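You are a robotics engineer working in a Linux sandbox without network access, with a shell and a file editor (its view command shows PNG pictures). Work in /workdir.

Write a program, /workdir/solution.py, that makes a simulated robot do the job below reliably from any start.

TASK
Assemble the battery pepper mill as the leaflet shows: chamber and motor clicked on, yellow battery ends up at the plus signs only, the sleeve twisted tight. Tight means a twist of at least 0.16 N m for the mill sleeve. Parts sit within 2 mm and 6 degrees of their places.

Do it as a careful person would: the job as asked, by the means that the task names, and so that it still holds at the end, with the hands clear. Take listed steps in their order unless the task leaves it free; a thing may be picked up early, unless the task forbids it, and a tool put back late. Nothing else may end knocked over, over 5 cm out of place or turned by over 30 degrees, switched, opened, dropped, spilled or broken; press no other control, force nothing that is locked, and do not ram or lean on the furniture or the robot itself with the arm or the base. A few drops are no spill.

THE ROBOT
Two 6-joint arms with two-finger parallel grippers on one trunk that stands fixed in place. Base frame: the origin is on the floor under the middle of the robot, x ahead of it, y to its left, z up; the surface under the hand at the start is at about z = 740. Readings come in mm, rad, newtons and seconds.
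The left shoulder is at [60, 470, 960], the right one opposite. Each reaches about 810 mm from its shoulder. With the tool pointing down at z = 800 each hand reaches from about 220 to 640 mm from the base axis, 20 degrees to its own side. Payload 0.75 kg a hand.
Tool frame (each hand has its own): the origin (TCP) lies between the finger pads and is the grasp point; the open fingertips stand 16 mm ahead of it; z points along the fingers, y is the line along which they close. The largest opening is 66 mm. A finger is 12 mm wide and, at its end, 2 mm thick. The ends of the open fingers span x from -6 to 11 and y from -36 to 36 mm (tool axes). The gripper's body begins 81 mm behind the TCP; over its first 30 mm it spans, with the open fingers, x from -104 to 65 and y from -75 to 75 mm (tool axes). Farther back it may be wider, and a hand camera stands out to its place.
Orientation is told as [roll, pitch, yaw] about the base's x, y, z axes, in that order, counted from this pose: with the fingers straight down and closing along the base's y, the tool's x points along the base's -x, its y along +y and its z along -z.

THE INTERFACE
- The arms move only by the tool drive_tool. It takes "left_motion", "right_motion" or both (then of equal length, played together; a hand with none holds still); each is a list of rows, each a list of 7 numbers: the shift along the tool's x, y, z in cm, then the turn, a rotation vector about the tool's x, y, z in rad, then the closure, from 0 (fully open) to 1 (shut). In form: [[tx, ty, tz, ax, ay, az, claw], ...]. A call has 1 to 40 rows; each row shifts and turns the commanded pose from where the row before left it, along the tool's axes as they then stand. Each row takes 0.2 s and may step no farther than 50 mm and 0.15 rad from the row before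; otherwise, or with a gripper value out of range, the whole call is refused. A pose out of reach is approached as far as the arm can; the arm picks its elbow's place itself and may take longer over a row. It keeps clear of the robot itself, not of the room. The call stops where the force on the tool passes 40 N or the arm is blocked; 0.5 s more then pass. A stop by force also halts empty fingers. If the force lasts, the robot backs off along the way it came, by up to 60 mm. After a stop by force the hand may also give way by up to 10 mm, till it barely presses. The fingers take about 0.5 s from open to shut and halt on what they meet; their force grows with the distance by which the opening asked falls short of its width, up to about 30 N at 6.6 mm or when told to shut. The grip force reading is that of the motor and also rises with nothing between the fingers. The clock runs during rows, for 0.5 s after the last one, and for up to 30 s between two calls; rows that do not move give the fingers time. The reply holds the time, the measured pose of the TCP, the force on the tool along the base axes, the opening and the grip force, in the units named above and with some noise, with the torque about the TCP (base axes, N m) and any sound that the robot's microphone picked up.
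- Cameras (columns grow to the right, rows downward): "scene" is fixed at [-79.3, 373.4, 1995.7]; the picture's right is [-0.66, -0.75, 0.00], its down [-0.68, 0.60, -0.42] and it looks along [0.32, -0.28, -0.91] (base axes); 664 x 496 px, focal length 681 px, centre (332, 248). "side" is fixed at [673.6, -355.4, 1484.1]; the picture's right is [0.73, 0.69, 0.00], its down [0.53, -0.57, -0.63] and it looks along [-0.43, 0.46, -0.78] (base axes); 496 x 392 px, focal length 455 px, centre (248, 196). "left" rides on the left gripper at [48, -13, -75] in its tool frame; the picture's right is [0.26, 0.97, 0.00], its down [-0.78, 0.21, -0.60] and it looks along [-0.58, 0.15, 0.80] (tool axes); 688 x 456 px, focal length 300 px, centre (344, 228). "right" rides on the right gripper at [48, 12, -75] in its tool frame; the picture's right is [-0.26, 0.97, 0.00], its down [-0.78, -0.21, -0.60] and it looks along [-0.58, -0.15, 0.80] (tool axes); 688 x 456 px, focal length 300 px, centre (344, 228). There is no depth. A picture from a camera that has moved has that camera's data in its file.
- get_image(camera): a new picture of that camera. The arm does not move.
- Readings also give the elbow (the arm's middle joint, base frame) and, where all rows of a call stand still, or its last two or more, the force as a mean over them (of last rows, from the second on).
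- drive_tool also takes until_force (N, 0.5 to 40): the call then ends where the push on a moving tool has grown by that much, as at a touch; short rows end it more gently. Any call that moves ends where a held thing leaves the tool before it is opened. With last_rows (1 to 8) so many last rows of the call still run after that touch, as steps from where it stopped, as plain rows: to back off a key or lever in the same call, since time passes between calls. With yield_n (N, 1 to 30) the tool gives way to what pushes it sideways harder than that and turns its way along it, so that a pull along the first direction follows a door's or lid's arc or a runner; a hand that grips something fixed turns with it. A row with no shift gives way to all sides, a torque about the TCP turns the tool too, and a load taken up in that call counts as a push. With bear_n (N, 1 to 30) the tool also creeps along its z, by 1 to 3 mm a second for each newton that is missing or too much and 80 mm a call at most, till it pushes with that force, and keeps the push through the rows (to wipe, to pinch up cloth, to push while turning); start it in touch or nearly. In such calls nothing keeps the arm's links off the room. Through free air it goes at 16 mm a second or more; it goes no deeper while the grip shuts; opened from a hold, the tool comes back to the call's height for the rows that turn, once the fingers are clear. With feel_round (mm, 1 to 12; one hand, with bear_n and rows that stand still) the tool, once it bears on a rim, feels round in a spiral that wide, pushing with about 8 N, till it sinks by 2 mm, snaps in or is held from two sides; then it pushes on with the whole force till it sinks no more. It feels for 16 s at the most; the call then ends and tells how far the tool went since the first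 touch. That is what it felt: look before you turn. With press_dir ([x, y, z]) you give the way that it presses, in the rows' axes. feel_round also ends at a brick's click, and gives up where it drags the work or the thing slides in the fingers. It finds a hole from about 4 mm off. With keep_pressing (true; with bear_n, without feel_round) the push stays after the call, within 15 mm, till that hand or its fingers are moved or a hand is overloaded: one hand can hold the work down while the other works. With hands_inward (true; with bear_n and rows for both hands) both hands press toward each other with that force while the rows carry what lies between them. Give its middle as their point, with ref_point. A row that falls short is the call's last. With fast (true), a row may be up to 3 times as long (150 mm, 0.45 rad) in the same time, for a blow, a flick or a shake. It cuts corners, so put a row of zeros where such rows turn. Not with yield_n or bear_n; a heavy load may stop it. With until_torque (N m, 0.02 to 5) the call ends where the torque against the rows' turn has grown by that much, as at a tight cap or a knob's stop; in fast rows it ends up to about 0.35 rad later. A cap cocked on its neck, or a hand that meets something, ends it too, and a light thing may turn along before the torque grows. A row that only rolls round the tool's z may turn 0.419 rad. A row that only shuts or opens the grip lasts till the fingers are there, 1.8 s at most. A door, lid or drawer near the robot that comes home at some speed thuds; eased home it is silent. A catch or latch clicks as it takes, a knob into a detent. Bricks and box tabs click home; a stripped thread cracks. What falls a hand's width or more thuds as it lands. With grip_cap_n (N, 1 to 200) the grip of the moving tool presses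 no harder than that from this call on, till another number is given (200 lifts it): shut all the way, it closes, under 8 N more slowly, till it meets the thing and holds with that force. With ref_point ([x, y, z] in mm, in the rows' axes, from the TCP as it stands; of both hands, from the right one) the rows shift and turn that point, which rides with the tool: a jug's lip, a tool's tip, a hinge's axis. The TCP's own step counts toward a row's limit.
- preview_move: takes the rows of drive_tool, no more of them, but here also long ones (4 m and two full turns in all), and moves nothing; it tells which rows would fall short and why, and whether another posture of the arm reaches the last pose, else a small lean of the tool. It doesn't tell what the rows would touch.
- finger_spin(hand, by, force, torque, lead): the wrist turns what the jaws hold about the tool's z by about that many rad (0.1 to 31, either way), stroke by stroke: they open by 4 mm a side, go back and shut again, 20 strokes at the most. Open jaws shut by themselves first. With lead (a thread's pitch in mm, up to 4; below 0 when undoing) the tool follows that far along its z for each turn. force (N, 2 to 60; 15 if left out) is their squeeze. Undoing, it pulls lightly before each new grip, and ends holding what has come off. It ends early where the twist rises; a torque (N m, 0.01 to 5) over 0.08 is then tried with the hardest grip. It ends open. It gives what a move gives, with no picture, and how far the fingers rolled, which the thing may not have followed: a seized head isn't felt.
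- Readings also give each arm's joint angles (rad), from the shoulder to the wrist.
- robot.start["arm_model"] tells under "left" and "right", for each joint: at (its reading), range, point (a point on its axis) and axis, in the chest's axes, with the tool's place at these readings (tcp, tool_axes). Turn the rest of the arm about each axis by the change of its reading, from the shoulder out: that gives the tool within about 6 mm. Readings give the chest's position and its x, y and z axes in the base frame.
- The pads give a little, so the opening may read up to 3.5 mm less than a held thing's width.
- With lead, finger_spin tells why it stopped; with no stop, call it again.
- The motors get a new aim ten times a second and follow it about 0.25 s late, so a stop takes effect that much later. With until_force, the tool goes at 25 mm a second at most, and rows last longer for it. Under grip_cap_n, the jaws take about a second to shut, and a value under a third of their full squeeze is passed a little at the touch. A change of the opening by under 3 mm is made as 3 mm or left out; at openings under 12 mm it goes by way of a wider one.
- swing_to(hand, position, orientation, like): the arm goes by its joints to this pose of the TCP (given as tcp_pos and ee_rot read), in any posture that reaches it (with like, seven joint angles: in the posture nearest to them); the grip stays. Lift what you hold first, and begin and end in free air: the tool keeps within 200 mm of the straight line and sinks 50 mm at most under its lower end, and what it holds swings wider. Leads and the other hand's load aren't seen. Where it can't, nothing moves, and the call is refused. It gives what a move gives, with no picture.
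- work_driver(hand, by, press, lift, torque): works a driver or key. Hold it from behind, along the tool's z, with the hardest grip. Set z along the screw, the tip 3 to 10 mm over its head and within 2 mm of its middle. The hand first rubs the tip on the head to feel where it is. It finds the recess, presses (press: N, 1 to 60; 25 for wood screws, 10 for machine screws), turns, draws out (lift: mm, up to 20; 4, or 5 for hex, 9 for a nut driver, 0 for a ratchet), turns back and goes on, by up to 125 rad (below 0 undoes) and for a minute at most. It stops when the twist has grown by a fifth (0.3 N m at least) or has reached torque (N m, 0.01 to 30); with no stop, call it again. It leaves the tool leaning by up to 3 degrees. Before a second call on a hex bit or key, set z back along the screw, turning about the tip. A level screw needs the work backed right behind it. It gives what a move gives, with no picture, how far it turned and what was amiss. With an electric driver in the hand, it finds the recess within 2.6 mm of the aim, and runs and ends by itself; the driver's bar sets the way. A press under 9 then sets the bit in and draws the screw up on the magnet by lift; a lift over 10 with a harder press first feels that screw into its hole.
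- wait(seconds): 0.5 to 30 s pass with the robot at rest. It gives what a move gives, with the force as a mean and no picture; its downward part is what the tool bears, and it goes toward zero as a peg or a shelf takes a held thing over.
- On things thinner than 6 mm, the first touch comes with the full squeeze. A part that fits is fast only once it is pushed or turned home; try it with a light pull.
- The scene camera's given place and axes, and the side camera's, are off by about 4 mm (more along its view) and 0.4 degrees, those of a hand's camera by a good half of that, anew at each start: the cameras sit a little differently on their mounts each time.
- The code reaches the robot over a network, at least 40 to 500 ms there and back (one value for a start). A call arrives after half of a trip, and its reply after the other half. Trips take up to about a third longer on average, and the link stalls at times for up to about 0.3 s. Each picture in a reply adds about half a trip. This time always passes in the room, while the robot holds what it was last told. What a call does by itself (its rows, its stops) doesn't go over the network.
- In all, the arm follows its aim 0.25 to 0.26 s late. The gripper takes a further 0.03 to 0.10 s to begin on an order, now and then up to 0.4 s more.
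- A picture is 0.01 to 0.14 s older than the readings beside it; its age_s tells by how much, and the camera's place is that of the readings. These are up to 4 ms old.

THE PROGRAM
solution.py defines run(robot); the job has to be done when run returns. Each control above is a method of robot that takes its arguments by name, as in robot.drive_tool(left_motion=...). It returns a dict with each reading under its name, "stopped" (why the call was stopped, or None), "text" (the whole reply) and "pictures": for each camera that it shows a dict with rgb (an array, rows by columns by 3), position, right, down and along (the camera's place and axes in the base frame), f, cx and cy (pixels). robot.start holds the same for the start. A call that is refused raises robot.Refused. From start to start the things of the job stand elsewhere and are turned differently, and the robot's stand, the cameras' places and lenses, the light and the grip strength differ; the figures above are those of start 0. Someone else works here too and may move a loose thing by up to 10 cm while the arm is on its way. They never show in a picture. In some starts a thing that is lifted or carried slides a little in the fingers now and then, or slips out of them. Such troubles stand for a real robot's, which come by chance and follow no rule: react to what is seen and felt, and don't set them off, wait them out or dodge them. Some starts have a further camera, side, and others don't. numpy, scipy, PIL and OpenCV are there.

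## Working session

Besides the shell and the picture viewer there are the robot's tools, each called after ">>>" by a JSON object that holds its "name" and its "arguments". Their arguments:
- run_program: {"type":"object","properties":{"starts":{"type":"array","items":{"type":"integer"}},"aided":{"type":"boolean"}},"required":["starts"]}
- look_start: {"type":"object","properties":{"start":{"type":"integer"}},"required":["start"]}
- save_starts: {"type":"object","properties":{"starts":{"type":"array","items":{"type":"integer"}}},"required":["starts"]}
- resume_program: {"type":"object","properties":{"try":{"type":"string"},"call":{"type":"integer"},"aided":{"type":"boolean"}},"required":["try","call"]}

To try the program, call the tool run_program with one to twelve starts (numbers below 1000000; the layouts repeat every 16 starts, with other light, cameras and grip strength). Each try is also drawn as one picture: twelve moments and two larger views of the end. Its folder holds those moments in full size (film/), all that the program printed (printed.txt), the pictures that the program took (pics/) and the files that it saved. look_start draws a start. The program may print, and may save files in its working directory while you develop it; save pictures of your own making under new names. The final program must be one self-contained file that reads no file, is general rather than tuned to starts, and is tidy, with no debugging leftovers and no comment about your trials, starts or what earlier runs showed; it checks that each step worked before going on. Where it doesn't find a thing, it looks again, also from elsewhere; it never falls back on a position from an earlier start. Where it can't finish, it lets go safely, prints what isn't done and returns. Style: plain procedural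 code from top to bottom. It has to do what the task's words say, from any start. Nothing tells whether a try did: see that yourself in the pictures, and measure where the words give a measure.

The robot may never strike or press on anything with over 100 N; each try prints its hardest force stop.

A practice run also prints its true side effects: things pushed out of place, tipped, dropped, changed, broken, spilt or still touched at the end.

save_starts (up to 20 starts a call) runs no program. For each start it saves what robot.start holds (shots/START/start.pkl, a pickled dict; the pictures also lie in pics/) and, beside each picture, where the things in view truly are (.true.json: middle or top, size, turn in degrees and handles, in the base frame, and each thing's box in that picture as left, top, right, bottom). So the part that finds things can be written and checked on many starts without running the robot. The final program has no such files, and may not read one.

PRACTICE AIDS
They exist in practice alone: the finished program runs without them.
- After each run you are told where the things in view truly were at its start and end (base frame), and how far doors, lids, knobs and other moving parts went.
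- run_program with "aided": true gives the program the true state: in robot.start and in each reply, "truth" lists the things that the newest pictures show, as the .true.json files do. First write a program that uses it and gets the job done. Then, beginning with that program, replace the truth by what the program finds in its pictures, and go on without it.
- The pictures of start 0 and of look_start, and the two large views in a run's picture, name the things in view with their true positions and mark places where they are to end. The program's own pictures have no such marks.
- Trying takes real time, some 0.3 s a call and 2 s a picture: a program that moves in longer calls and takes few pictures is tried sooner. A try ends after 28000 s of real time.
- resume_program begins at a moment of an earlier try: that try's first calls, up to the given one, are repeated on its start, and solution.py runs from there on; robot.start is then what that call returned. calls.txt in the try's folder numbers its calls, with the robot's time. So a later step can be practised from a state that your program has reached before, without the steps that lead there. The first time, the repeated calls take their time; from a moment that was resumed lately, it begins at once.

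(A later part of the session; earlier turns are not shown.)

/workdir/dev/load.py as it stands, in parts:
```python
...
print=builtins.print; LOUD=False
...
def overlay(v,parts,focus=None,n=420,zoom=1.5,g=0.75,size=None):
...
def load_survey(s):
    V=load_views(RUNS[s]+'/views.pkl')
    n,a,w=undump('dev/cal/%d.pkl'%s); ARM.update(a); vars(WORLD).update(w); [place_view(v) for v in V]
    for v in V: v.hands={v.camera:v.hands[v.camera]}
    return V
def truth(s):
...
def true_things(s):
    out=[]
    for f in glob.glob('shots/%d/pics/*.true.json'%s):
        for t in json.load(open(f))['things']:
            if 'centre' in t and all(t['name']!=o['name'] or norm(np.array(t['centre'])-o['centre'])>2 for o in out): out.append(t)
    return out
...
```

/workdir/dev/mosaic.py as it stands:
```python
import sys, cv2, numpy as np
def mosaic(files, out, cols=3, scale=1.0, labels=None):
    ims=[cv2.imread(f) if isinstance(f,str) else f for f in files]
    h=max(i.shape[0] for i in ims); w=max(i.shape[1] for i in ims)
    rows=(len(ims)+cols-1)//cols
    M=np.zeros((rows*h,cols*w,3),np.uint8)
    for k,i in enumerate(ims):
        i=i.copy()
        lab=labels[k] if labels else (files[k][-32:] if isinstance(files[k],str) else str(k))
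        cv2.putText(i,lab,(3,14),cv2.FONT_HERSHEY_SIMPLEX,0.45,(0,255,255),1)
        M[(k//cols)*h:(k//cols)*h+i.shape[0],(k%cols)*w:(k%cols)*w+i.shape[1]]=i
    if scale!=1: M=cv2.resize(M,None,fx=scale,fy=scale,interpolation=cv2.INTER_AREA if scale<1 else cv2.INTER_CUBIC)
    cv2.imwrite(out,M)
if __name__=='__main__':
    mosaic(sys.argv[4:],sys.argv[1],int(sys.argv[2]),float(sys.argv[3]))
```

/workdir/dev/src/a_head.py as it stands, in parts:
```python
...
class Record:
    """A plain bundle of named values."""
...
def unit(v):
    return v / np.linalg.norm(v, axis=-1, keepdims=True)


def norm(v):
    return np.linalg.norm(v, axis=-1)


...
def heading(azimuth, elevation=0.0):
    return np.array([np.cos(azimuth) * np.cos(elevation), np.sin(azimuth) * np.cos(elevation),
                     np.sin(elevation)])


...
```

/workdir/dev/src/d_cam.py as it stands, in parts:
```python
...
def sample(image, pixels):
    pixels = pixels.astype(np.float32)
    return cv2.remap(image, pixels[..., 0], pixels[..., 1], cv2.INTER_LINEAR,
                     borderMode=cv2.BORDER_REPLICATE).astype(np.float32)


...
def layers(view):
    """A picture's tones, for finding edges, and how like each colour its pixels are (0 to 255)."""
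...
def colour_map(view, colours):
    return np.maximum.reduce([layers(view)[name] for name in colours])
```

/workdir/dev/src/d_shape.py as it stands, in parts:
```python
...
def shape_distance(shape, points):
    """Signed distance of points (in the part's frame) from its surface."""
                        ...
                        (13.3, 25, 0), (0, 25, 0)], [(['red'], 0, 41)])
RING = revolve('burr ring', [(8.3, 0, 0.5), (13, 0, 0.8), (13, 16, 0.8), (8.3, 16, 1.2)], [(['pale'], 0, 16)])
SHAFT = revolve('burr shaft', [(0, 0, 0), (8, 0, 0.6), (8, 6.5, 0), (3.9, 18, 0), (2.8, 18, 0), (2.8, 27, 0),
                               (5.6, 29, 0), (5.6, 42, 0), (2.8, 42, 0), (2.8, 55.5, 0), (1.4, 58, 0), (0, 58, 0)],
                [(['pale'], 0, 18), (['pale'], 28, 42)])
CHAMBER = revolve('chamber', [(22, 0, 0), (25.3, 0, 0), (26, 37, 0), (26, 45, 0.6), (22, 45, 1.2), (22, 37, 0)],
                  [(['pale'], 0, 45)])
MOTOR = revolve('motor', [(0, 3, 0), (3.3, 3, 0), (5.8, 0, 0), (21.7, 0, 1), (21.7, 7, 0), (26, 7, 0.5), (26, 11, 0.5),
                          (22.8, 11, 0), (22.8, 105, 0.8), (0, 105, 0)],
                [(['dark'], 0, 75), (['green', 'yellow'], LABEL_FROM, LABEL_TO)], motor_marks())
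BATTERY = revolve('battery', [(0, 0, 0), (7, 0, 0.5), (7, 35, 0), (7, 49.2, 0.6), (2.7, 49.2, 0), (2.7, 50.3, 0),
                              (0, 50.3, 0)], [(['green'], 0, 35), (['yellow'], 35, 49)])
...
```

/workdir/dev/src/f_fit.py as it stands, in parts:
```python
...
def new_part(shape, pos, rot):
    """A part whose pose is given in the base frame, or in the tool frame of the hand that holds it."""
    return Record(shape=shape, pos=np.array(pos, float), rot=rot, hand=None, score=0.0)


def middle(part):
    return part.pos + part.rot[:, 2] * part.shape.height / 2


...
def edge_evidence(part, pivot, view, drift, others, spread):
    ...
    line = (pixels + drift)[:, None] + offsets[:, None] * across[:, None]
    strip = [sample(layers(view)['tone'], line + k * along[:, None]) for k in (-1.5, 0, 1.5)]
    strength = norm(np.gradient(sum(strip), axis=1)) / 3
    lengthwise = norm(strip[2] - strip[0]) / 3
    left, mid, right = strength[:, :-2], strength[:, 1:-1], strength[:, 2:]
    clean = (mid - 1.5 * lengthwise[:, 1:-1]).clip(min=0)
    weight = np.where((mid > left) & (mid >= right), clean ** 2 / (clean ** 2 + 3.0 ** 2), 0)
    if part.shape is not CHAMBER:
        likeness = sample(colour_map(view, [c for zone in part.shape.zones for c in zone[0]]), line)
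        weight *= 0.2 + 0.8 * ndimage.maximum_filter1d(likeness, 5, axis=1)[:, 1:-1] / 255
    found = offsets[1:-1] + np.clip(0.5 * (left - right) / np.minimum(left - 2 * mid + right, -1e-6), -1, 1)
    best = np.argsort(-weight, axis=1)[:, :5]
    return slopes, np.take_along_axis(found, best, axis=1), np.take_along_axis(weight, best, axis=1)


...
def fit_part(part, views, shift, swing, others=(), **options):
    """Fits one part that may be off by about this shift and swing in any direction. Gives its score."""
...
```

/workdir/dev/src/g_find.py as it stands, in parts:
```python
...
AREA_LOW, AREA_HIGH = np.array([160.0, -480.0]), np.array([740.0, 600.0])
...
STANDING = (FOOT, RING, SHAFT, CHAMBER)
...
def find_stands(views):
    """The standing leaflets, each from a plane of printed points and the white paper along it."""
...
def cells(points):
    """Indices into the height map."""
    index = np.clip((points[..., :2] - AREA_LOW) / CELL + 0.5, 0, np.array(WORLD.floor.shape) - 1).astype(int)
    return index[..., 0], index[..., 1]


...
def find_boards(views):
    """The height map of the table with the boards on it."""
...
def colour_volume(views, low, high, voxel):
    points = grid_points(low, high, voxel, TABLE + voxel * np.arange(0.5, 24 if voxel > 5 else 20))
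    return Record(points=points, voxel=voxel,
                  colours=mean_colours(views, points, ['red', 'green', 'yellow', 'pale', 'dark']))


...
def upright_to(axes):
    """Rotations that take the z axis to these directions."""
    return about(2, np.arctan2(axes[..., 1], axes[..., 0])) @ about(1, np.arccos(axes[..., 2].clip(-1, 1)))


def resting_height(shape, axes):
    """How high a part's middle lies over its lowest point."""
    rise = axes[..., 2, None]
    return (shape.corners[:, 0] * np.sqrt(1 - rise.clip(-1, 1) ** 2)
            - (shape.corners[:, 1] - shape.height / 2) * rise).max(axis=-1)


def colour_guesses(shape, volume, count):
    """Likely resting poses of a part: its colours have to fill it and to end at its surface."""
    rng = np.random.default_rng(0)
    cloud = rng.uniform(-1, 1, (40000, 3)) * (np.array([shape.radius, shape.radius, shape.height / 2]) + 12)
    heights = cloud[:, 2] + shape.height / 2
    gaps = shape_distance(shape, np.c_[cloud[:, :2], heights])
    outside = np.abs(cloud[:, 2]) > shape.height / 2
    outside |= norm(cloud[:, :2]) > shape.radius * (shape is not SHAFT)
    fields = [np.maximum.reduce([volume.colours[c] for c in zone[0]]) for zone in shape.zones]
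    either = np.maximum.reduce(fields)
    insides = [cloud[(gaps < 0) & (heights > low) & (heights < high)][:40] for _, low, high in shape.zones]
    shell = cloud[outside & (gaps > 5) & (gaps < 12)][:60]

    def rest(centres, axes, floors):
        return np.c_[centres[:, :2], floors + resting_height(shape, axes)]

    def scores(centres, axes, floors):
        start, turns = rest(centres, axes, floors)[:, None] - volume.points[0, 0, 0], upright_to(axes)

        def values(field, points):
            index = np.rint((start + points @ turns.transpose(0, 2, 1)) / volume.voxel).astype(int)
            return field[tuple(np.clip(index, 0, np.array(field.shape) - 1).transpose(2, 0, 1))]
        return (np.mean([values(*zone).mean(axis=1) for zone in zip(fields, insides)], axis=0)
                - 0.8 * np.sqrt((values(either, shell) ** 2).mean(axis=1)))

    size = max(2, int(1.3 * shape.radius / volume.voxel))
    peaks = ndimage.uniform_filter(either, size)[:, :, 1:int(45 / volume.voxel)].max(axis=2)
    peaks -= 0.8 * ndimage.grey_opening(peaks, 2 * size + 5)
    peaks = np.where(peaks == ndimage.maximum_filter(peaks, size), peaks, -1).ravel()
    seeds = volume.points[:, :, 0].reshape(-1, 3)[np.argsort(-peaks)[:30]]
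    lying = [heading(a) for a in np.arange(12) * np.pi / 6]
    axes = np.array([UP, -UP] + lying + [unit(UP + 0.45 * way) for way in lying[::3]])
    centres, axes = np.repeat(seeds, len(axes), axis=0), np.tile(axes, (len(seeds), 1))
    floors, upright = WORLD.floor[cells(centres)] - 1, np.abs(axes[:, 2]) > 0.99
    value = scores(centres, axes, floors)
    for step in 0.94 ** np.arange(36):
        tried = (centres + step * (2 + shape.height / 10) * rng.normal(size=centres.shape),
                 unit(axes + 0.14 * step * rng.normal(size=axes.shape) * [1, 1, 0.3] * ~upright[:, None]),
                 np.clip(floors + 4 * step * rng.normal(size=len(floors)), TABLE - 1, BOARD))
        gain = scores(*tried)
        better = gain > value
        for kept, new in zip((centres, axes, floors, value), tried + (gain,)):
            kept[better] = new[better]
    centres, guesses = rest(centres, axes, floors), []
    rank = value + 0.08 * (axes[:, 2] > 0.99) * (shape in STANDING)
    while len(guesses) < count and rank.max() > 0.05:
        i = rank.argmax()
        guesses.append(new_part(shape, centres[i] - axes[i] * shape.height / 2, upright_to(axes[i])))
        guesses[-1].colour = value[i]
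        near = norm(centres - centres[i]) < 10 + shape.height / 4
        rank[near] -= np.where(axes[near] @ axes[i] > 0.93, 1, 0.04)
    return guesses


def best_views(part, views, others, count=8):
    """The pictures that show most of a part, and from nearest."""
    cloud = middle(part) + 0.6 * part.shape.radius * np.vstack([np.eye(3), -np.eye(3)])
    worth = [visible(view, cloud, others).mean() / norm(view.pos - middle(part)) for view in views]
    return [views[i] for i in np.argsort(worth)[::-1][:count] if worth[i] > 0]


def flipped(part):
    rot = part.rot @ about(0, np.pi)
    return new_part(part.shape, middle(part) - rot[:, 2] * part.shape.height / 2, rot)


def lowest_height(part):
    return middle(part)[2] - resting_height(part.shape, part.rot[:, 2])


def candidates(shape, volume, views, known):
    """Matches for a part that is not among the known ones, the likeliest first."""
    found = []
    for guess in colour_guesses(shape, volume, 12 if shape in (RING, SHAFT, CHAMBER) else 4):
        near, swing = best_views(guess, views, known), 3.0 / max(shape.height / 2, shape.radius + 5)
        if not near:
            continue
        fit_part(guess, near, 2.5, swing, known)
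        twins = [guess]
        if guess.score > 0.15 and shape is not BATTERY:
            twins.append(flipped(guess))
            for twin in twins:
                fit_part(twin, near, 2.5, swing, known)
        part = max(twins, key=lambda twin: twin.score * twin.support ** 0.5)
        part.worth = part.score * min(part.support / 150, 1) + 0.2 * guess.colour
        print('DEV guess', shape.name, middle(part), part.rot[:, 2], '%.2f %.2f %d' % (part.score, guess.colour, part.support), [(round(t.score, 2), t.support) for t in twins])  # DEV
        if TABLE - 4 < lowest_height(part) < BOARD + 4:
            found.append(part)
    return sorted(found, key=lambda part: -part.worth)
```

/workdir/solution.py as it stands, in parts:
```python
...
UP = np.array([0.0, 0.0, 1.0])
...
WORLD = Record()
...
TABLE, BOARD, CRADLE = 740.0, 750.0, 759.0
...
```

View /workdir/dev/m1.png

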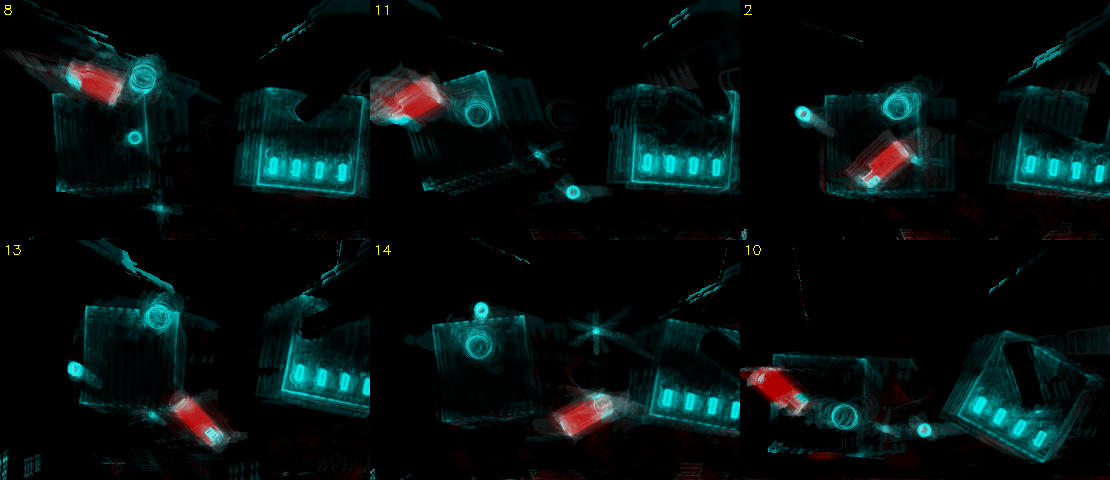

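```bash
cd /workdir; python3 - <<'E'
p='dev/src/g_find.py'; s=open(p).read()
a=s.index('def colour_guesses'); b=s.index('def best_views')
s=s[:a]+'''def colour_guesses(shape, volume, count):
    """Likely resting poses of a part: its colours have to fill it and to end at its surface."""
    rng = np.random.default_rng(0)
    cloud = rng.uniform(-1, 1, (40000, 3)) * (np.array([shape.radius, shape.radius, shape.height / 2]) + 12)
    heights = cloud[:, 2] + shape.height / 2
    gaps = shape_distance(shape, np.c_[cloud[:, :2], heights])
    outside = np.abs(cloud[:, 2]) > shape.height / 2
    outside |= norm(cloud[:, :2]) > shape.radius * (shape is not SHAFT)
    fields = [np.maximum.reduce([volume.colours[c] for c in zone[0]]) for zone in shape.zones]
    either = np.maximum.reduce(fields)
    insides = [cloud[(gaps < 0) & (heights > low) & (heights < high)][:40] for _, low, high in shape.zones]
    shell = cloud[outside & (gaps > 5) & (gaps < 12)][:60]

    def rest(centres, axes, floors):
        return np.c_[centres[:, :2], floors + resting_height(shape, axes)]

    def scores(centres, axes, floors):
        start, turns = rest(centres, axes, floors)[:, None] - volume.points[0, 0, 0], upright_to(axes)

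        def values(field, points):
            index = np.rint((start + points @ turns.transpose(0, 2, 1)) / volume.voxel).astype(int)
            return field[tuple(np.clip(index, 0, np.array(field.shape) - 1).transpose(2, 0, 1))]
        return (np.prod([values(*zone).mean(axis=1) for zone in zip(fields, insides)], axis=0) ** (1 / len(fields))
                - 0.7 * np.sqrt((values(either, shell) ** 2).mean(axis=1)))

    size = max(2, int(1.3 * shape.radius / volume.voxel))
    peaks = ndimage.uniform_filter(fields[0], size)[:, :, 1:int(45 / volume.voxel)].max(axis=2)
    seeds = volume.points[:, :, 0].reshape(-1, 3)[np.argsort(-peaks.ravel())[:peaks.size // 16]]
    lying = [heading(a) for a in np.arange(16) * np.pi / 8]
    axes = np.array([UP, -UP] + lying + [unit(UP + 0.45 * way) for way in lying[::2]])
    table = np.array([scores(seeds, np.tile(axis, (len(seeds), 1)), WORLD.floor[cells(seeds)] - 1) for axis in axes])
    best, starts = table.max(axis=0), []
    for _ in range(40):
        i = best.argmax()
        starts += [np.r_[seeds[i], axes[k]] for k in (0, 1, *np.argsort(-table[2:, i])[:5] + 2)]
        best[norm(seeds - seeds[i]) < 6 + shape.radius / 2] = -1
    centres, axes = np.hsplit(np.array(starts), 2)
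    floors, upright = WORLD.floor[cells(centres)] - 1, np.abs(axes[:, 2]) > 0.99
    value = scores(centres, axes, floors)
    for step in 0.96 ** np.arange(60):
        tried = (centres + step * (2 + shape.height / 10) * rng.normal(size=centres.shape),
                 unit(axes + 0.14 * step * rng.normal(size=axes.shape) * [1, 1, 0.3] * ~upright[:, None]),
                 np.clip(floors + 4 * step * rng.normal(size=len(floors)), TABLE - 1, BOARD))
        gain = scores(*tried)
        better = gain > value
        for kept, new in zip((centres, axes, floors, value), tried + (gain,)):
            kept[better] = new[better]
    centres, guesses = rest(centres, axes, floors), []
    rank = value + 0.08 * (axes[:, 2] > 0.99) * (shape in STANDING)
    while len(guesses) < count and rank.max() > 0.05:
        i = rank.argmax()
        guesses.append(new_part(shape, centres[i] - axes[i] * shape.height / 2, upright_to(axes[i])))
        guesses[-1].colour = value[i]
        near = norm(centres - centres[i]) < 10 + shape.height / 4
        rank[near] -= np.where(axes[near] @ axes[i] > 0.93, 1, 0.04)
    return guesses


'''+s[b:]
s=s.replace("['red', 'green', 'yellow', 'pale', 'dark']","['red', 'green', 'yellow', 'steel', 'dark']")
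open(p,'w').write(s)
p='dev/src/d_shape.py'; s=open(p).read()
s=s.replace("[(['pale'], 0, 16)]","[(['steel'], 0, 16)]").replace("[(['pale'], 0, 18), (['pale'], 28, 42)]","[(['steel'], 0, 18), (['steel'], 22, 58)]").replace("[(['pale'], 0, 45)]","[(['steel'], 0, 45)]")
open(p,'w').write(s)
p='dev/src/f_fit.py'; s=open(p).read()
s=s.replace("""        likeness = sample(colour_map(view, [c for zone in part.shape.zones for c in zone[0]]), line)
""","""        colours = [colour.replace('steel', 'pale') for zone in part.shape.zones for colour in zone[0]]
        likeness = sample(colour_map(view, colours), line)
""")
open(p,'w').write(s)
E
export OMP_NUM_THREADS=1; (python3 dev/d1.py 0 1 2 3 4 5 6 7 > /tmp/a.txt 2>&1 &  python3 dev/d1.py 8 9 10 11 12 13 14 15 > /tmp/b.txt 2>&1; wait); cat /tmp/a.txt /tmp/b.txt
```

```text
L0 st2 t4 |eve 1 0.67/0.65 90|oot 1 0.82/0.00 1|tor 1 0.53/0.15 90|ery 0 0.68/0.00 90|ery 1 0.64/0.00 89|ery 0 0.63/0.00 89|ery 0 0.62/0.10 89|ing 0 0.83/0.17 177|ber 1 0.72/0.36 0|aft 1 0.52/0.19 0 t13
L1 st2 t4 |eve 1 0.71/0.59 90|oot 1 0.84/0.00 0|tor 1 0.58/0.09 91|ery 1 0.60/0.00 90|ery 1 0.56/0.00 90|ery 1 0.56/0.00 89|ery 1 0.54/0.16 90|ing 0 0.77/0.23 180|ber 1 0.69/0.23 0|aft 1 0.51/0.18 0 t15
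L2 st1 t4 |eve 2 0.71/0.47 90|oot 2 0.85/0.00 1|tor 2 0.52/0.08 90|ery 1 0.62/0.00 90|ery 2 0.62/0.00 89|ery 1 0.60/0.00 90|ery 1 0.55/0.14 89|ing 4 0.86/0.20 179|ber 3 0.71/0.56 0|aft 2 0.51/0.23 1 t14
L3 st2 t4 |eve 2 0.71/0.60 99|oot 1 0.85/0.00 1|tor 3 0.62/0.11 92|ery 0 0.57/0.00 89|ery 1 0.54/0.00 89|ery 1 0.54/0.00 90|ery 1 0.53/0.11 90|ing 1 0.79/0.45 179|ber 2 0.76/0.26 0|aft 2 0.58/0.24 0 t14
L4 st1 t4 |eve 2 0.52/0.14 92|oot 1 0.82/0.00 1|tor 1 0.49/0.12 95|ery 1 0.49/0.00 89|ery 0 0.48/0.00 89|ery 1 0.46/0.00 88|ery 0 0.46/0.05 89|ing 1 0.76/0.34 180|ber 1 0.64/0.24 0|aft 1 0.54/0.24 1 t14
L5 st1 t4 |eve 1 0.66/0.54 90|oot 1 0.77/0.00 0|tor 2 0.49/0.07 91|ery 1 0.64/0.00 89|ery 1 0.60/0.00 90|ery 1 0.59/0.00 89|ery 0 0.57/0.19 90|ing 1 0.71/0.21 178|ber 2 0.61/0.34 19|aft 1 0.44/0.17 1 t14
L6 st1 t4 |eve 2 0.68/0.59 90|oot 1 0.82/0.00 1|tor 14 0.14/0.14 108|ery 2 0.62/0.00 90|ery 1 0.60/0.00 90|ery 2 0.59/0.00 90|ery 1 0.57/0.04 90|ing 4 0.78/0.46 34|ber 3 0.64/0.33 0|aft 2 0.54/0.29 0 t15
     motor true [374. 213. 770.] nearest guess [(8, np.float64(0.08)), (14, np.float64(0.14))]
     took [366. 213. 781.]
L7 st1 t4 |eve 3 0.61/0.49 90|oot 1 0.84/0.00 0|tor 3 0.50/0.10 92|ery 2 0.71/0.00 89|ery 1 0.71/0.00 89|ery 1 0.68/0.00 89|ery 0 0.65/0.09 90|ing 1 0.83/0.19 153|ber 2 0.62/0.35 20|aft 1 0.53/0.17 0 t14
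L8 st1 t4 |eve 2 0.64/0.54 90|oot 1 0.84/0.00 0|tor 9 0.16/0.08 89|ery 1 0.59/0.00 90|ery 0 0.57/0.00 91|ery 1 0.55/0.15 90|ery 0 0.54/0.18 89|ing 2 0.74/0.32 6|ber 1 0.78/0.27 13|aft 1 0.44/0.26 0 t14
     motor true [509. 328. 770.] nearest guess [(9, np.float64(0.16)), (24, np.float64(0.06))]
     took [514. 330. 776.]
L9 st1 t4 |eve 2 0.65/0.54 89|oot 1 0.79/0.00 1|tor 5 0.29/0.22 94|ery 1 0.70/0.00 89|ery 1 0.69/0.00 90|ery 1 0.69/0.00 90|ery 0 0.67/0.00 90|ing 3 0.76/0.27 180|ber 3 0.66/0.34 0|aft 2 0.53/0.28 1 t14
L10 st2 t4 |eve 2 0.59/0.57 90|oot 2 0.83/0.00 0|tor 5 0.51/0.13 90|ery 1 0.55/0.00 89|ery 1 0.55/0.00 87|ery 0 0.51/0.17 90|ery 1 0.46/0.11 90|ing 2 0.84/0.19 1|ber 3 0.65/0.24 0|aft 2 0.57/0.28 0 t14
L11 st1 t4 |eve 1 0.60/0.55 90|oot 1 0.81/0.37 1|tor 9 0.25/0.09 81|ery 1 0.56/0.00 89|ery 0 0.53/0.00 90|ery 1 0.50/0.00 90|ery 1 0.48/0.07 89|ing 0 0.80/0.31 2|ber 1 0.67/0.25 0|aft 1 0.51/0.23 0 t14
     motor true [475. 430. 774.] nearest guess [(9, np.float64(0.25)), (52, np.float64(0.09))]
     took [468. 431. 779.]
L12 st1 t4 |eve 2 0.61/0.17 90|oot 2 0.85/0.00 1|tor 8 0.33/0.10 81|ery 1 0.70/0.00 89|ery 2 0.69/0.00 91|ery 1 0.68/0.00 90|ery 1 0.64/0.19 90|ing 4 0.90/0.24 177|ber 3 0.69/0.41 1|aft 3 0.57/0.35 92 t15
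     motor true [480.   7. 764.] nearest guess [(8, np.float64(0.33)), (9, np.float64(0.16))]
     took [476.   9. 770.]
L13 st1 t4 |eve 4 0.65/0.52 90|oot 2 0.84/0.00 1|tor 10 0.31/0.31 79|ery 3 0.56/0.00 89|ery 4 0.54/0.00 88|ery 5 0.52/0.00 89|ery 3 0.48/0.06 89|ing 4 0.87/0.25 148|ber 3 0.73/0.35 0|aft 2 0.49/0.34 0 t15
     motor true [318. 123. 764.] nearest guess [(10, np.float64(0.31)), (17, np.float64(0.11))]
     took [317. 123. 774.]
L14 st1 t4 |eve 4 0.58/0.53 90|oot 1 0.82/0.00 1|tor 16 0.23/0.23 78|ery 3 0.65/0.00 89|ery 4 0.63/0.00 89|ery 3 0.62/0.00 89|ery 2 0.59/0.11 89|ing 4 0.82/0.18 178|ber 4 0.71/0.23 0|aft 2 0.53/0.18 1 t13
     motor true [329.  88. 764.] nearest guess [(16, np.float64(0.23)), (499, np.float64(0.1))]
     took [327.  84. 779.]
L15 st1 t4 |eve 1 0.63/0.15 0|oot 1 0.83/0.23 1|tor 1 0.63/0.14 91|ery 1 0.64/0.00 90|ery 0 0.60/0.00 90|ery 1 0.60/0.00 90|ery 1 0.58/0.11 90|ing 2 0.89/0.26 150|ber 1 0.75/0.50 0|aft 1 0.47/0.18 0 t14
```

```bash
cd /workdir; python3 - <<'E'
p='dev/src/g_find.py'; s=open(p).read()
a=s.index('    def rest(centres'); b=s.index('    rank = value +')
s=s[:a]+'''    def scores(centres, axes):
        centres = at_rest(shape, centres, axes)
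        start, turns = centres[:, None] - volume.points[0, 0, 0], upright_to(axes)

        def values(field, points):
            index = np.rint((start + points @ turns.transpose(0, 2, 1)) / volume.voxel).astype(int)
            return field[tuple(np.clip(index, 0, np.array(field.shape) - 1).transpose(2, 0, 1))]
        raised = centres[:, 2] - WORLD.floor[cells(centres)] - resting_height(shape, np.rint(axes * UP))
        return (np.prod([values(*zone).mean(axis=1) for zone in zip(fields, insides)], axis=0) ** (1 / len(fields))
                - 0.7 * np.sqrt((values(either, shell) ** 2).mean(axis=1)) - 0.015 * raised.clip(min=0))

    size = max(2, int(1.3 * shape.radius / volume.voxel))
    peaks = ndimage.uniform_filter(fields[0], size)[:, :, 1:int(45 / volume.voxel)].max(axis=2)
    seeds = volume.points[:, :, 0].reshape(-1, 3)[np.argsort(-peaks.ravel())[:peaks.size // 16]]
    lying = [heading(a) for a in np.arange(16) * np.pi / 8]
    axes = np.array([UP, -UP] + lying + [unit(UP + 0.45 * way) for way in lying[::2]])
    table = np.array([scores(seeds, np.tile(axis, (len(seeds), 1))) for axis in axes])
    best, starts = table.max(axis=0), []
    for _ in range(40):
        i = best.argmax()
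        starts += [np.r_[seeds[i], axes[k]] for k in (0, 1, *np.argsort(-table[2:, i])[:5] + 2)]
        best[norm(seeds - seeds[i]) < 6 + shape.radius / 2] = -1
    centres, axes = np.hsplit(np.array(starts), 2)
    value, upright = scores(centres, axes), np.abs(axes[:, 2]) > 0.99
    for step in 0.96 ** np.arange(60):
        tried = (centres + step * (2 + shape.height / 10) * rng.normal(size=centres.shape),
                 unit(axes + 0.14 * step * rng.normal(size=axes.shape) * [1, 1, 0.3] * ~upright[:, None]))
        gain = scores(*tried)
        better = gain > value
        for kept, new in zip((centres, axes, value), tried + (gain,)):
            kept[better] = new[better]
    centres, guesses = at_rest(shape, centres, axes), []
'''+s[b:]
s=s.replace('''def colour_guesses''','''def at_rest(shape, centres, axes):
    """The middles of parts with these axes, once they are set down on the table and the boards."""
    down = unit(axes * axes[:, 2:] - UP + [1e-6, 0, 0])
    heights = np.linspace(-0.5, 0.5, 7) * shape.height
    underside = (centres * [1, 1, 0])[:, None] + heights[:, None] * axes[:, None] + 0.9 * shape.radius * down[:, None]
    return np.c_[centres[:, :2], (WORLD.floor[cells(underside)] - underside[..., 2]).max(axis=1)]


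def colour_guesses''')
s=s.replace("fit_part(guess, near, 2.5, swing, known)","fit_part(guess, near, max(2.5, shape.height / 25), swing, known, starts=50)")
open(p,'w').write(s)
E
export OMP_NUM_THREADS=1; (python3 dev/d1.py 0 1 2 3 4 5 6 7 > /tmp/a.txt 2>&1 &  python3 dev/d1.py 8 9 10 11 12 13 14 15 > /tmp/b.txt 2>&1; wait); cat /tmp/a.txt /tmp/b.txt | sed 's/|ery[^|]*//g'
```

```text
L0 st2 t4 |eve 1 0.67/0.64 90|oot 1 0.81/0.00 1|tor 0 0.60/0.13 91|ing 1 0.82/0.16 179|ber 1 0.72/0.30 0|aft 1 0.52/0.20 0 t14
L1 st2 t4 |eve 1 0.71/0.59 90|oot 1 0.84/0.00 0|tor 1 0.58/0.08 91|ing 0 0.75/0.43 180|ber 1 0.69/0.24 0|aft 1 0.51/0.18 0 t15
L2 st1 t4 |eve 2 0.71/0.49 90|oot 2 0.85/0.00 1|tor 2 0.57/0.08 91|ing 4 0.85/0.18 179|ber 3 0.72/0.22 0|aft 8 0.31/0.20 9 t15
     burr shaft true [358. 170. 778.] nearest guess [(8, np.float64(0.31)), (8, np.float64(0.29))]
     took [359. 168. 771.]
L3 st2 t4 |eve 2 0.70/0.59 99|oot 1 0.84/0.00 1|tor 3 0.61/0.14 92|ing 1 0.77/0.29 179|ber 2 0.75/0.25 0|aft 2 0.58/0.20 0 t15
L4 st1 t4 |eve 1 0.56/0.13 89|oot 1 0.82/0.00 1|tor 1 0.58/0.14 97|ing 1 0.75/0.21 180|ber 1 0.65/0.31 0|aft 1 0.53/0.19 0 t15
L5 st1 t4 |eve 1 0.66/0.55 90|oot 1 0.76/0.00 0|tor 2 0.48/0.12 91|ing 1 0.69/0.28 177|ber 2 0.61/0.27 20|aft 1 0.44/0.16 1 t15
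L6 st1 t4 |eve 2 0.68/0.49 90|oot 1 0.82/0.00 1|tor 626 0.13/0.13 87|ing 4 0.54/0.34 16|ber 3 0.65/0.24 1|aft 2 0.54/0.31 0 t15
     motor true [374. 213. 770.] nearest guess [(19, np.float64(0.06)), (533, np.float64(0.05))]
     took [ 194. -386.  767.]
L7 st1 t4 |eve 3 0.60/0.21 90|oot 1 0.83/0.00 0|tor 3 0.49/0.10 92|ing 1 0.81/0.13 153|ber 2 0.62/0.28 20|aft 1 0.49/0.17 0 t14
L8 st1 t4 |eve 2 0.64/0.52 90|oot 1 0.84/0.00 1|tor 12 0.14/0.14 89|ing 1 0.75/0.51 178|ber 1 0.78/0.26 13|aft 1 0.43/0.28 0 t16
     motor true [509. 328. 770.] nearest guess [(12, np.float64(0.14)), (14, np.float64(0.13))]
     took [520. 331. 765.]
L9 st1 t4 |eve 1 0.65/0.20 89|oot 1 0.78/0.00 1|tor 5 0.47/0.12 98|ing 3 0.74/0.20 179|ber 3 0.66/0.40 0|aft 2 0.54/0.21 1 t15
L10 st2 t4 |eve 2 0.57/0.54 90|oot 2 0.83/0.00 0|tor 748 0.16/0.16 87|ing 2 0.82/0.24 179|ber 3 0.62/0.23 0|aft 2 0.59/0.27 0 t15
     motor true [371. 435. 772.] nearest guess [(20, np.float64(0.16)), (715, np.float64(0.07))]
     took [ 183. -288.  768.]
L11 st1 t4 |eve 1 0.60/0.54 90|oot 1 0.80/0.00 1|tor 2 0.49/0.10 92|ing 0 0.79/0.26 178|ber 1 0.67/0.24 0|aft 1 0.51/0.20 0 t14
L12 st1 t4 |eve 2 0.62/0.24 90|oot 2 0.84/0.00 1|tor 1 0.55/0.12 92|ing 4 0.90/0.19 177|ber 3 0.69/0.35 1|aft 3 0.57/0.33 92 t14
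L13 st1 t4 |eve 4 0.66/0.53 90|oot 2 0.84/0.00 1|tor 2 0.57/0.12 92|ing 4 0.62/0.34 163|ber 3 0.72/0.35 0|aft 2 0.50/0.21 1 t15
L14 st1 t4 |eve 4 0.58/0.53 90|oot 1 0.82/0.00 1|tor 1 0.49/0.11 91|ing 4 0.81/0.22 178|ber 4 0.71/0.23 0|aft 2 0.53/0.18 1 t15
L15 st1 t4 |eve 1 0.61/0.16 0|oot 1 0.83/0.00 1|tor 1 0.62/0.19 91|ing 2 0.89/0.22 150|ber 1 0.73/0.35 0|aft 1 0.46/0.25 0 t15
```

```bash
cd /workdir; cat > /tmp/v2.py <<'E'
exec(open('dev/load.py').read())
ims=[]
for s in map(int,sys.argv[1:]):
    V=load_survey(s); find_stands(V); find_boards(V); vol=colour_volume(V,AREA_LOW,AREA_HIGH,7)
    tr=truth(s)['motor'][0]; print([t for t in true_things(s) if t['name']=='motor unit'][0])
    G=colour_guesses(MOTOR,vol,4)
    for g in G: print(middle(g),g.rot[:,2],g.colour)
    g=min(G,key=lambda g:norm(middle(g)-tr)); B=best_views(g,V,[])
    for v in (B[0],B[2],B[4]):
        ims.append(overlay(v,[g],n=280))
    v=B[0]; w=Record(**vars(v)); L=layers(v); w.rgb=np.dstack([L['dark'],L['green'],L['yellow']]); ims.append(overlay(w,[g],n=280))
mosaic(ims,'dev/m1.png',4)
E
python3 /tmp/v2.py 6 8 10
```

```text
{'name': 'motor unit', 'centre': [371.0, 208.0, 770.0], 'size': [52.0, 52.0, 105.0], 'yaw': -100.0, 'tilt': 98, 'foot_top_z': [737.0, 803.0], 'box': [294, 149, 341, 194]}
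[ 193.   -387.59  765.43] [0.91 0.4  0.04] 0.0864093005657196
[ 450.14 -313.01  764.07] [0.56 0.83 0.01] 0.0843982845544815
[380.28 196.42 767.86] [-0.83 -0.55  0.09] 0.08232777338197081
[ 194.71 -304.05  766.86] [ 0.84 -0.54 -0.07] 0.07680833255898108
{'name': 'motor unit', 'centre': [510.0, 329.0, 770.0], 'size': [52.0, 52.0, 105.0], 'yaw': 65.0, 'tilt': 98, 'foot_top_z': [737.0, 803.0], 'box': [241, 147, 267, 176]}
[519.37 329.12 765.45] [-0.    1.    0.04] 0.17062193155288696
[ 496.09 -330.65  764.34] [ 0.45  0.89 -0.02] 0.11140409111976624
[557.87 350.17 765.4 ] [-0.88  0.48  0.04] 0.09864984452724457
[499.99 337.3  774.7 ] [0.55 0.83 0.02] 0.1114262044429779
{'name': 'motor unit', 'centre': [366.0, 434.0, 772.0], 'size': [52.0, 52.0, 105.0], 'yaw': -40.0, 'tilt': 90, 'foot_top_z': [742.0, 803.0], 'box': [355, 158, 407, 181]}
[ 182.55 -286.37  764.81] [ 0.98 -0.2   0.03] 0.19534152746200562
[ 455.74 -274.97  763.74] [0.59 0.81 0.01] 0.13220827281475067
[ 184.82 -340.47  763.6 ] [0.88 0.47 0.  ] 0.12139204144477844
[393.47 425.41 774.55] [-0.81 -0.59 -0.03] 0.107489675283432
```

View /workdir/dev/m1.png

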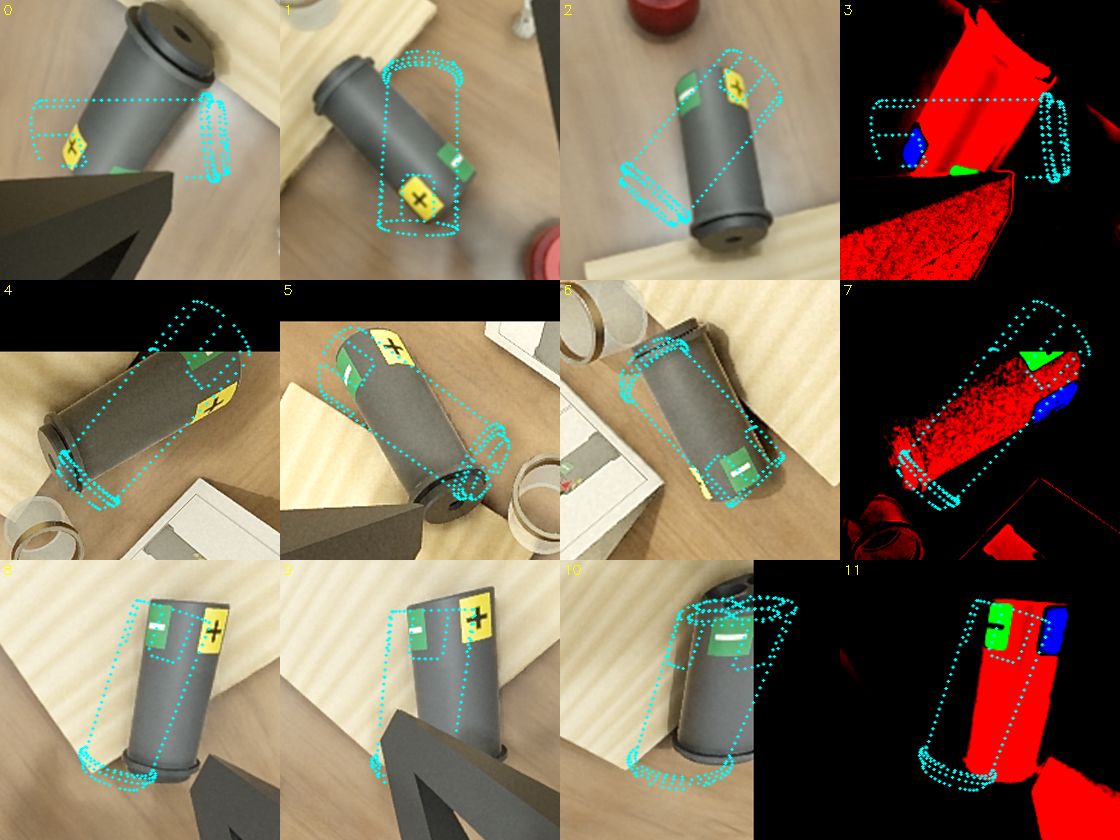

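```bash
cd /workdir; sed -i "s/(\['green', 'yellow'\], LABEL_FROM, LABEL_TO)/(['dark', 'green', 'yellow'], 75, 105)/" dev/src/d_shape.py
python3 - <<'E'
p='dev/src/g_find.py'; s=open(p).read()
a=s.index('        fit_part(guess, near, max'); b=s.index("        part.worth =")
s=s[:a]+'''        fit_part(guess, near, max(2.5, shape.height / 25), swing, known, starts=50)
        twins = [guess]
        if guess.score > 0.12 and shape is not BATTERY:
            twins.append(flipped(guess))
            if shape.height > 2.5 * shape.radius:
                twins += [new_part(shape, twin.pos + way * shape.height / 9 * twin.rot[:, 2], twin.rot)
                          for twin in twins for way in (1, -1)]
            for twin in twins:
                fit_part(twin, near, 2.5, swing, known)
        part = max(twins, key=lambda twin: twin.score * twin.support ** 0.5)
'''+s[b:]
open(p,'w').write(s)
E
export OMP_NUM_THREADS=1; (python3 dev/d1.py 0 1 2 3 4 5 6 7 > /tmp/a.txt 2>&1 &  python3 dev/d1.py 8 9 10 11 12 13 14 15 > /tmp/b.txt 2>&1; wait); cat /tmp/a.txt /tmp/b.txt | sed 's/|ery[^|]*//g'
```

```text
L0 st2 t4 |eve 1 0.68/0.24 90|oot 1 0.81/0.00 1|tor 0 0.65/0.00 91|ing 1 0.82/0.18 179|ber 1 0.72/0.30 0|aft 1 0.52/0.22 0 t17
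L1 st2 t4 |eve 1 0.72/0.28 90|oot 1 0.84/0.00 0|tor 1 0.62/0.18 91|ing 0 0.75/0.43 180|ber 1 0.69/0.24 0|aft 1 0.51/0.18 0 t17
L2 st1 t4 |eve 2 0.71/0.15 90|oot 2 0.85/0.00 1|tor 2 0.61/0.26 91|ing 4 0.85/0.19 179|ber 3 0.72/0.22 0|aft 2 0.53/0.23 1 t17
L3 st2 t4 |eve 2 0.74/0.21 99|oot 1 0.84/0.00 1|tor 3 0.65/0.00 92|ing 1 0.77/0.29 179|ber 2 0.75/0.25 0|aft 2 0.58/0.25 0 t19
L4 st1 t4 |eve 1 0.56/0.13 89|oot 1 0.82/0.00 1|tor 1 0.63/0.26 97|ing 1 0.75/0.25 180|ber 1 0.65/0.31 0|aft 1 0.53/0.20 0 t17
L5 st1 t4 |eve 1 0.66/0.17 90|oot 1 0.76/0.00 0|tor 2 0.52/0.15 91|ing 1 0.69/0.28 177|ber 2 0.61/0.27 20|aft 1 0.44/0.16 1 t16
L6 st1 t4 |eve 2 0.68/0.24 90|oot 1 0.82/0.00 1|tor 3 0.59/0.19 98|ing 4 0.74/0.34 148|ber 3 0.65/0.30 0|aft 2 0.54/0.31 0 t20
L7 st1 t4 |eve 3 0.60/0.24 90|oot 1 0.83/0.00 0|tor 3 0.52/0.17 91|ing 1 0.81/0.13 153|ber 2 0.62/0.28 20|aft 1 0.49/0.17 0 t16
L8 st1 t4 |eve 2 0.65/0.21 90|oot 1 0.84/0.00 1|tor 2 0.54/0.18 97|ing 1 0.75/0.51 178|ber 1 0.78/0.26 13|aft 1 0.43/0.28 0 t19
L9 st1 t4 |eve 1 0.65/0.23 89|oot 1 0.78/0.00 1|tor 5 0.51/0.13 98|ing 3 0.74/0.22 179|ber 3 0.66/0.40 0|aft 2 0.54/0.22 1 t17
L10 st2 t4 |eve 2 0.60/0.25 90|oot 2 0.83/0.00 0|tor 25 0.21/0.21 9|ing 2 0.82/0.21 179|ber 630 0.23/0.23 89|aft 2 0.59/0.28 0 t17
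     motor true [371. 435. 772.] nearest guess [(24, np.float64(0.16)), (25, np.float64(0.21))]
     took [375. 431. 796.]
     chamber true [322. 310. 772.] nearest guess [(82, np.float64(0.09)), (257, np.float64(0.2))]
     took [ 221. -311.  762.]
L11 st1 t4 |eve 1 0.60/0.19 90|oot 1 0.80/0.00 1|tor 2 0.55/0.12 92|ing 0 0.79/0.26 178|ber 1 0.67/0.24 0|aft 1 0.51/0.23 0 t17
L12 st1 t4 |eve 2 0.62/0.24 90|oot 2 0.84/0.00 1|tor 1 0.60/0.25 92|ing 4 0.90/0.19 177|ber 3 0.69/0.35 1|aft 3 0.57/0.34 91 t16
L13 st1 t4 |eve 4 0.66/0.19 90|oot 2 0.84/0.00 1|tor 2 0.61/0.16 92|ing 4 0.86/0.24 148|ber 3 0.72/0.35 0|aft 2 0.49/0.24 1 t16
L14 st1 t4 |eve 4 0.59/0.16 90|oot 1 0.82/0.00 1|tor 1 0.62/0.18 91|ing 4 0.81/0.24 178|ber 4 0.71/0.23 0|aft 2 0.53/0.18 1 t17
L15 st1 t4 |eve 68 0.16/0.16 91|oot 1 0.83/0.00 1|tor 1 0.67/0.17 91|ing 2 0.89/0.22 150|ber 1 0.73/0.35 0|aft 1 0.46/0.25 0 t16
     sleeve true [521. -24. 822.] nearest guess [(51, np.float64(0.15)), (68, np.float64(0.16))]
     took [536. -60. 768.]
```

```bash
cd /workdir; python3 - <<'E'
p='dev/src/g_find.py'; s=open(p).read()
s=s.replace("""        part = max(twins, key=lambda twin: twin.score * twin.support ** 0.5)
""","""        part = max(twins, key=lambda twin: twin.score * twin.support ** 0.5 * is_resting(twin))
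""").replace("        if TABLE - 4 < lowest_height(part) < BOARD + 4:\n","        if is_resting(part):\n")
s=s.replace('''def lowest_height(part):
    return middle(part)[2] - resting_height(part.shape, part.rot[:, 2])
''','''def is_resting(part):
    return TABLE - 4 < middle(part)[2] - resting_height(part.shape, part.rot[:, 2]) < BOARD + 4
''')
open(p,'w').write(s)
E
python3 /tmp/v2.py 10 9; python3 dev/d1.py 15 | sed 's/|ery[^|]*//g'
```

```text
{'name': 'motor unit', 'centre': [366.0, 434.0, 772.0], 'size': [52.0, 52.0, 105.0], 'yaw': -40.0, 'tilt': 90, 'foot_top_z': [742.0, 803.0], 'box': [355, 158, 407, 181]}
[387.6  448.29 791.73] [-0.18 -0.74  0.64] 0.3775414526462555
[380.63 442.61 792.5 ] [-0.  0. -1.] 0.3743613362312317
[374.69 431.38 795.28] [ 0.11 -0.09  0.99] 0.3590265576218923
[153.15 157.32 793.6 ] [-0.   -0.05  1.  ] 0.277931159325247
{'name': 'motor unit', 'centre': [324.0, 216.0, 770.0], 'size': [52.0, 52.0, 105.0], 'yaw': -166.0, 'tilt': 98, 'foot_top_z': [737.0, 803.0], 'box': [163, 169, 194, 199]}
[319.22 216.94 792.5 ] [-0.  0. -1.] 0.356220543384552
[353.48 223.67 802.5 ] [ 0.  0. -1.] 0.3444867730140686
[315.16 215.47 770.65] [0.96 0.29 0.05] 0.35066058964999286
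[343.27 243.26 764.01] [-0.43 -0.9   0.01] 0.27326610684394836
L15 st1 t4 |eve 1 0.61/0.16 0|oot 1 0.83/0.00 1|tor 1 0.67/0.17 91|ing 2 0.89/0.22 150|ber 1 0.73/0.35 0|aft 1 0.46/0.25 0 t16
```

View /workdir/dev/m1.png

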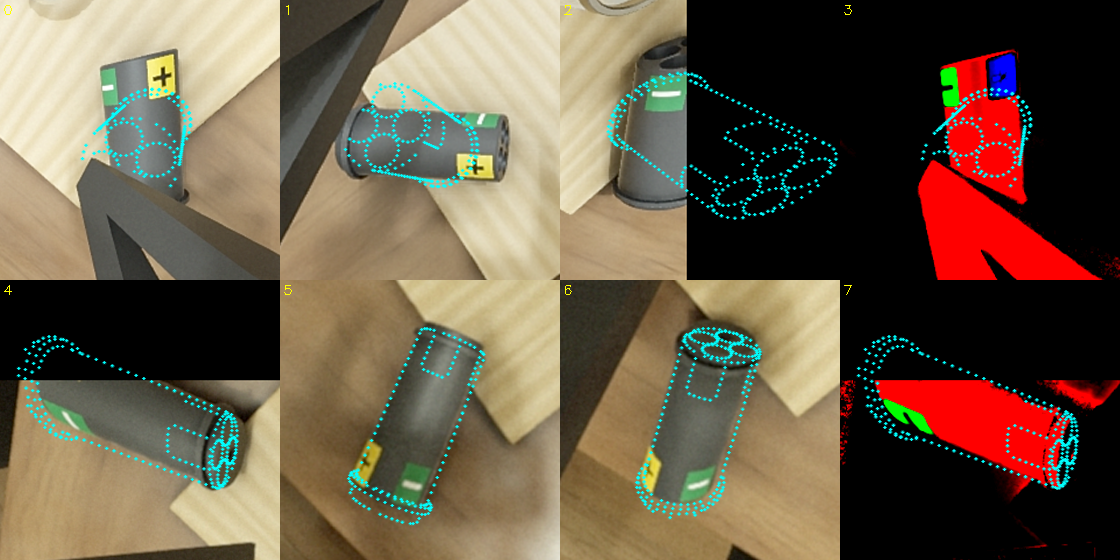

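```bash
cd /workdir; python3 - <<'E'
p='dev/src/g_find.py'; s=open(p).read()
s=s.replace("rank = value + 0.08 * (axes[:, 2] > 0.99) * (shape in STANDING)","rank = value + 0.08 * (axes[:, 2] > 0.99 if shape in STANDING else np.abs(axes[:, 2]) < 0.2)")
s=s.replace("""    for guess in colour_guesses(shape, volume, 12 if shape in (RING, SHAFT, CHAMBER) else 4):
""","""    for guess in colour_guesses(shape, volume, 4 if shape is BATTERY else 10):
""")
open(p,'w').write(s)
E
export OMP_NUM_THREADS=1; (python3 dev/d1.py 0 1 2 3 4 5 6 7 > /tmp/a.txt 2>&1 &  python3 dev/d1.py 8 9 10 11 12 13 14 15 > /tmp/b.txt 2>&1; wait); cat /tmp/a.txt /tmp/b.txt | sed 's/|ery[^|]*//g'
```

```text
L0 st2 t4 |eve 1 0.68/0.24 90|oot 1 0.81/0.08 1|tor 0 0.65/0.11 91|ing 1 0.82/0.12 179|ber 1 0.72/0.30 0|aft 1 0.52/0.22 0 t18
L1 st2 t4 |eve 1 0.72/0.28 90|oot 1 0.84/0.04 0|tor 1 0.62/0.18 91|ing 0 0.75/0.43 180|ber 1 0.69/0.24 0|aft 1 0.51/0.18 0 t19
L2 st1 t4 |eve 2 0.71/0.28 90|oot 2 0.85/0.09 1|tor 2 0.61/0.17 91|ing 4 0.85/0.17 179|ber 3 0.72/0.22 0|aft 2 0.53/0.23 1 t18
L3 st2 t4 |eve 2 0.74/0.27 99|oot 1 0.84/0.07 1|tor 3 0.65/0.23 92|ing 1 0.77/0.29 179|ber 2 0.75/0.25 0|aft 2 0.58/0.25 0 t21
L4 st1 t4 |eve 1 0.56/0.23 89|oot 1 0.82/0.12 1|tor 1 0.63/0.14 97|ing 1 0.75/0.21 180|ber 1 0.64/0.24 0|aft 1 0.53/0.19 0 t19
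L5 st1 t4 |eve 1 0.66/0.17 90|oot 1 0.76/0.09 0|tor 2 0.52/0.15 91|ing 1 0.69/0.28 177|ber 2 0.61/0.25 20|aft 1 0.44/0.16 1 t19
L6 st1 t4 |eve 2 0.68/0.24 90|oot 1 0.82/0.17 1|tor 3 0.59/0.22 98|ing 4 0.74/0.34 148|ber 3 0.65/0.30 0|aft 2 0.54/0.31 0 t22
L7 st1 t4 |eve 3 0.60/0.35 90|oot 1 0.83/0.13 0|tor 3 0.53/0.23 92|ing 1 0.81/0.13 153|ber 2 0.62/0.28 20|aft 1 0.49/0.17 0 t20
L8 st1 t4 |eve 2 0.65/0.25 90|oot 1 0.84/0.00 1|tor 2 0.54/0.18 97|ing 1 0.75/0.51 178|ber 1 0.78/0.26 13|aft 1 0.43/0.28 0 t21
L9 st1 t4 |eve 1 0.65/0.33 89|oot 1 0.78/0.07 1|tor 5 0.51/0.13 98|ing 3 0.74/0.22 179|ber 3 0.66/0.40 0|aft 2 0.54/0.22 1 t19
L10 st2 t4 |eve 2 0.60/0.25 90|oot 2 0.83/0.06 0|tor 4 0.64/0.21 90|ing 2 0.83/0.21 179|ber 630 0.23/0.23 89|aft 2 0.59/0.29 0 t18
     chamber true [322. 310. 772.] nearest guess [(257, np.float64(0.2)), (282, np.float64(0.14))]
     took [ 221. -311.  762.]
L11 st1 t4 |eve 1 0.60/0.21 90|oot 1 0.80/0.07 1|tor 2 0.55/0.13 92|ing 0 0.79/0.26 178|ber 1 0.67/0.24 0|aft 1 0.51/0.23 0 t19
L12 st1 t4 |eve 2 0.62/0.24 90|oot 2 0.84/0.09 1|tor 1 0.60/0.17 92|ing 4 0.90/0.19 177|ber 3 0.69/0.35 1|aft 3 0.57/0.34 91 t17
L13 st1 t4 |eve 4 0.66/0.25 90|oot 2 0.84/0.04 1|tor 2 0.61/0.16 92|ing 4 0.62/0.24 163|ber 3 0.72/0.35 0|aft 2 0.50/0.26 1 t20
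L14 st1 t4 |eve 4 0.59/0.22 90|oot 1 0.82/0.09 1|tor 1 0.62/0.18 91|ing 4 0.81/0.24 178|ber 4 0.71/0.23 0|aft 2 0.53/0.18 1 t20
L15 st1 t4 |eve 1 0.61/0.23 0|oot 1 0.83/0.04 1|tor 1 0.67/0.17 91|ing 2 0.89/0.22 150|ber 1 0.73/0.35 0|aft 1 0.46/0.25 0 t20
```

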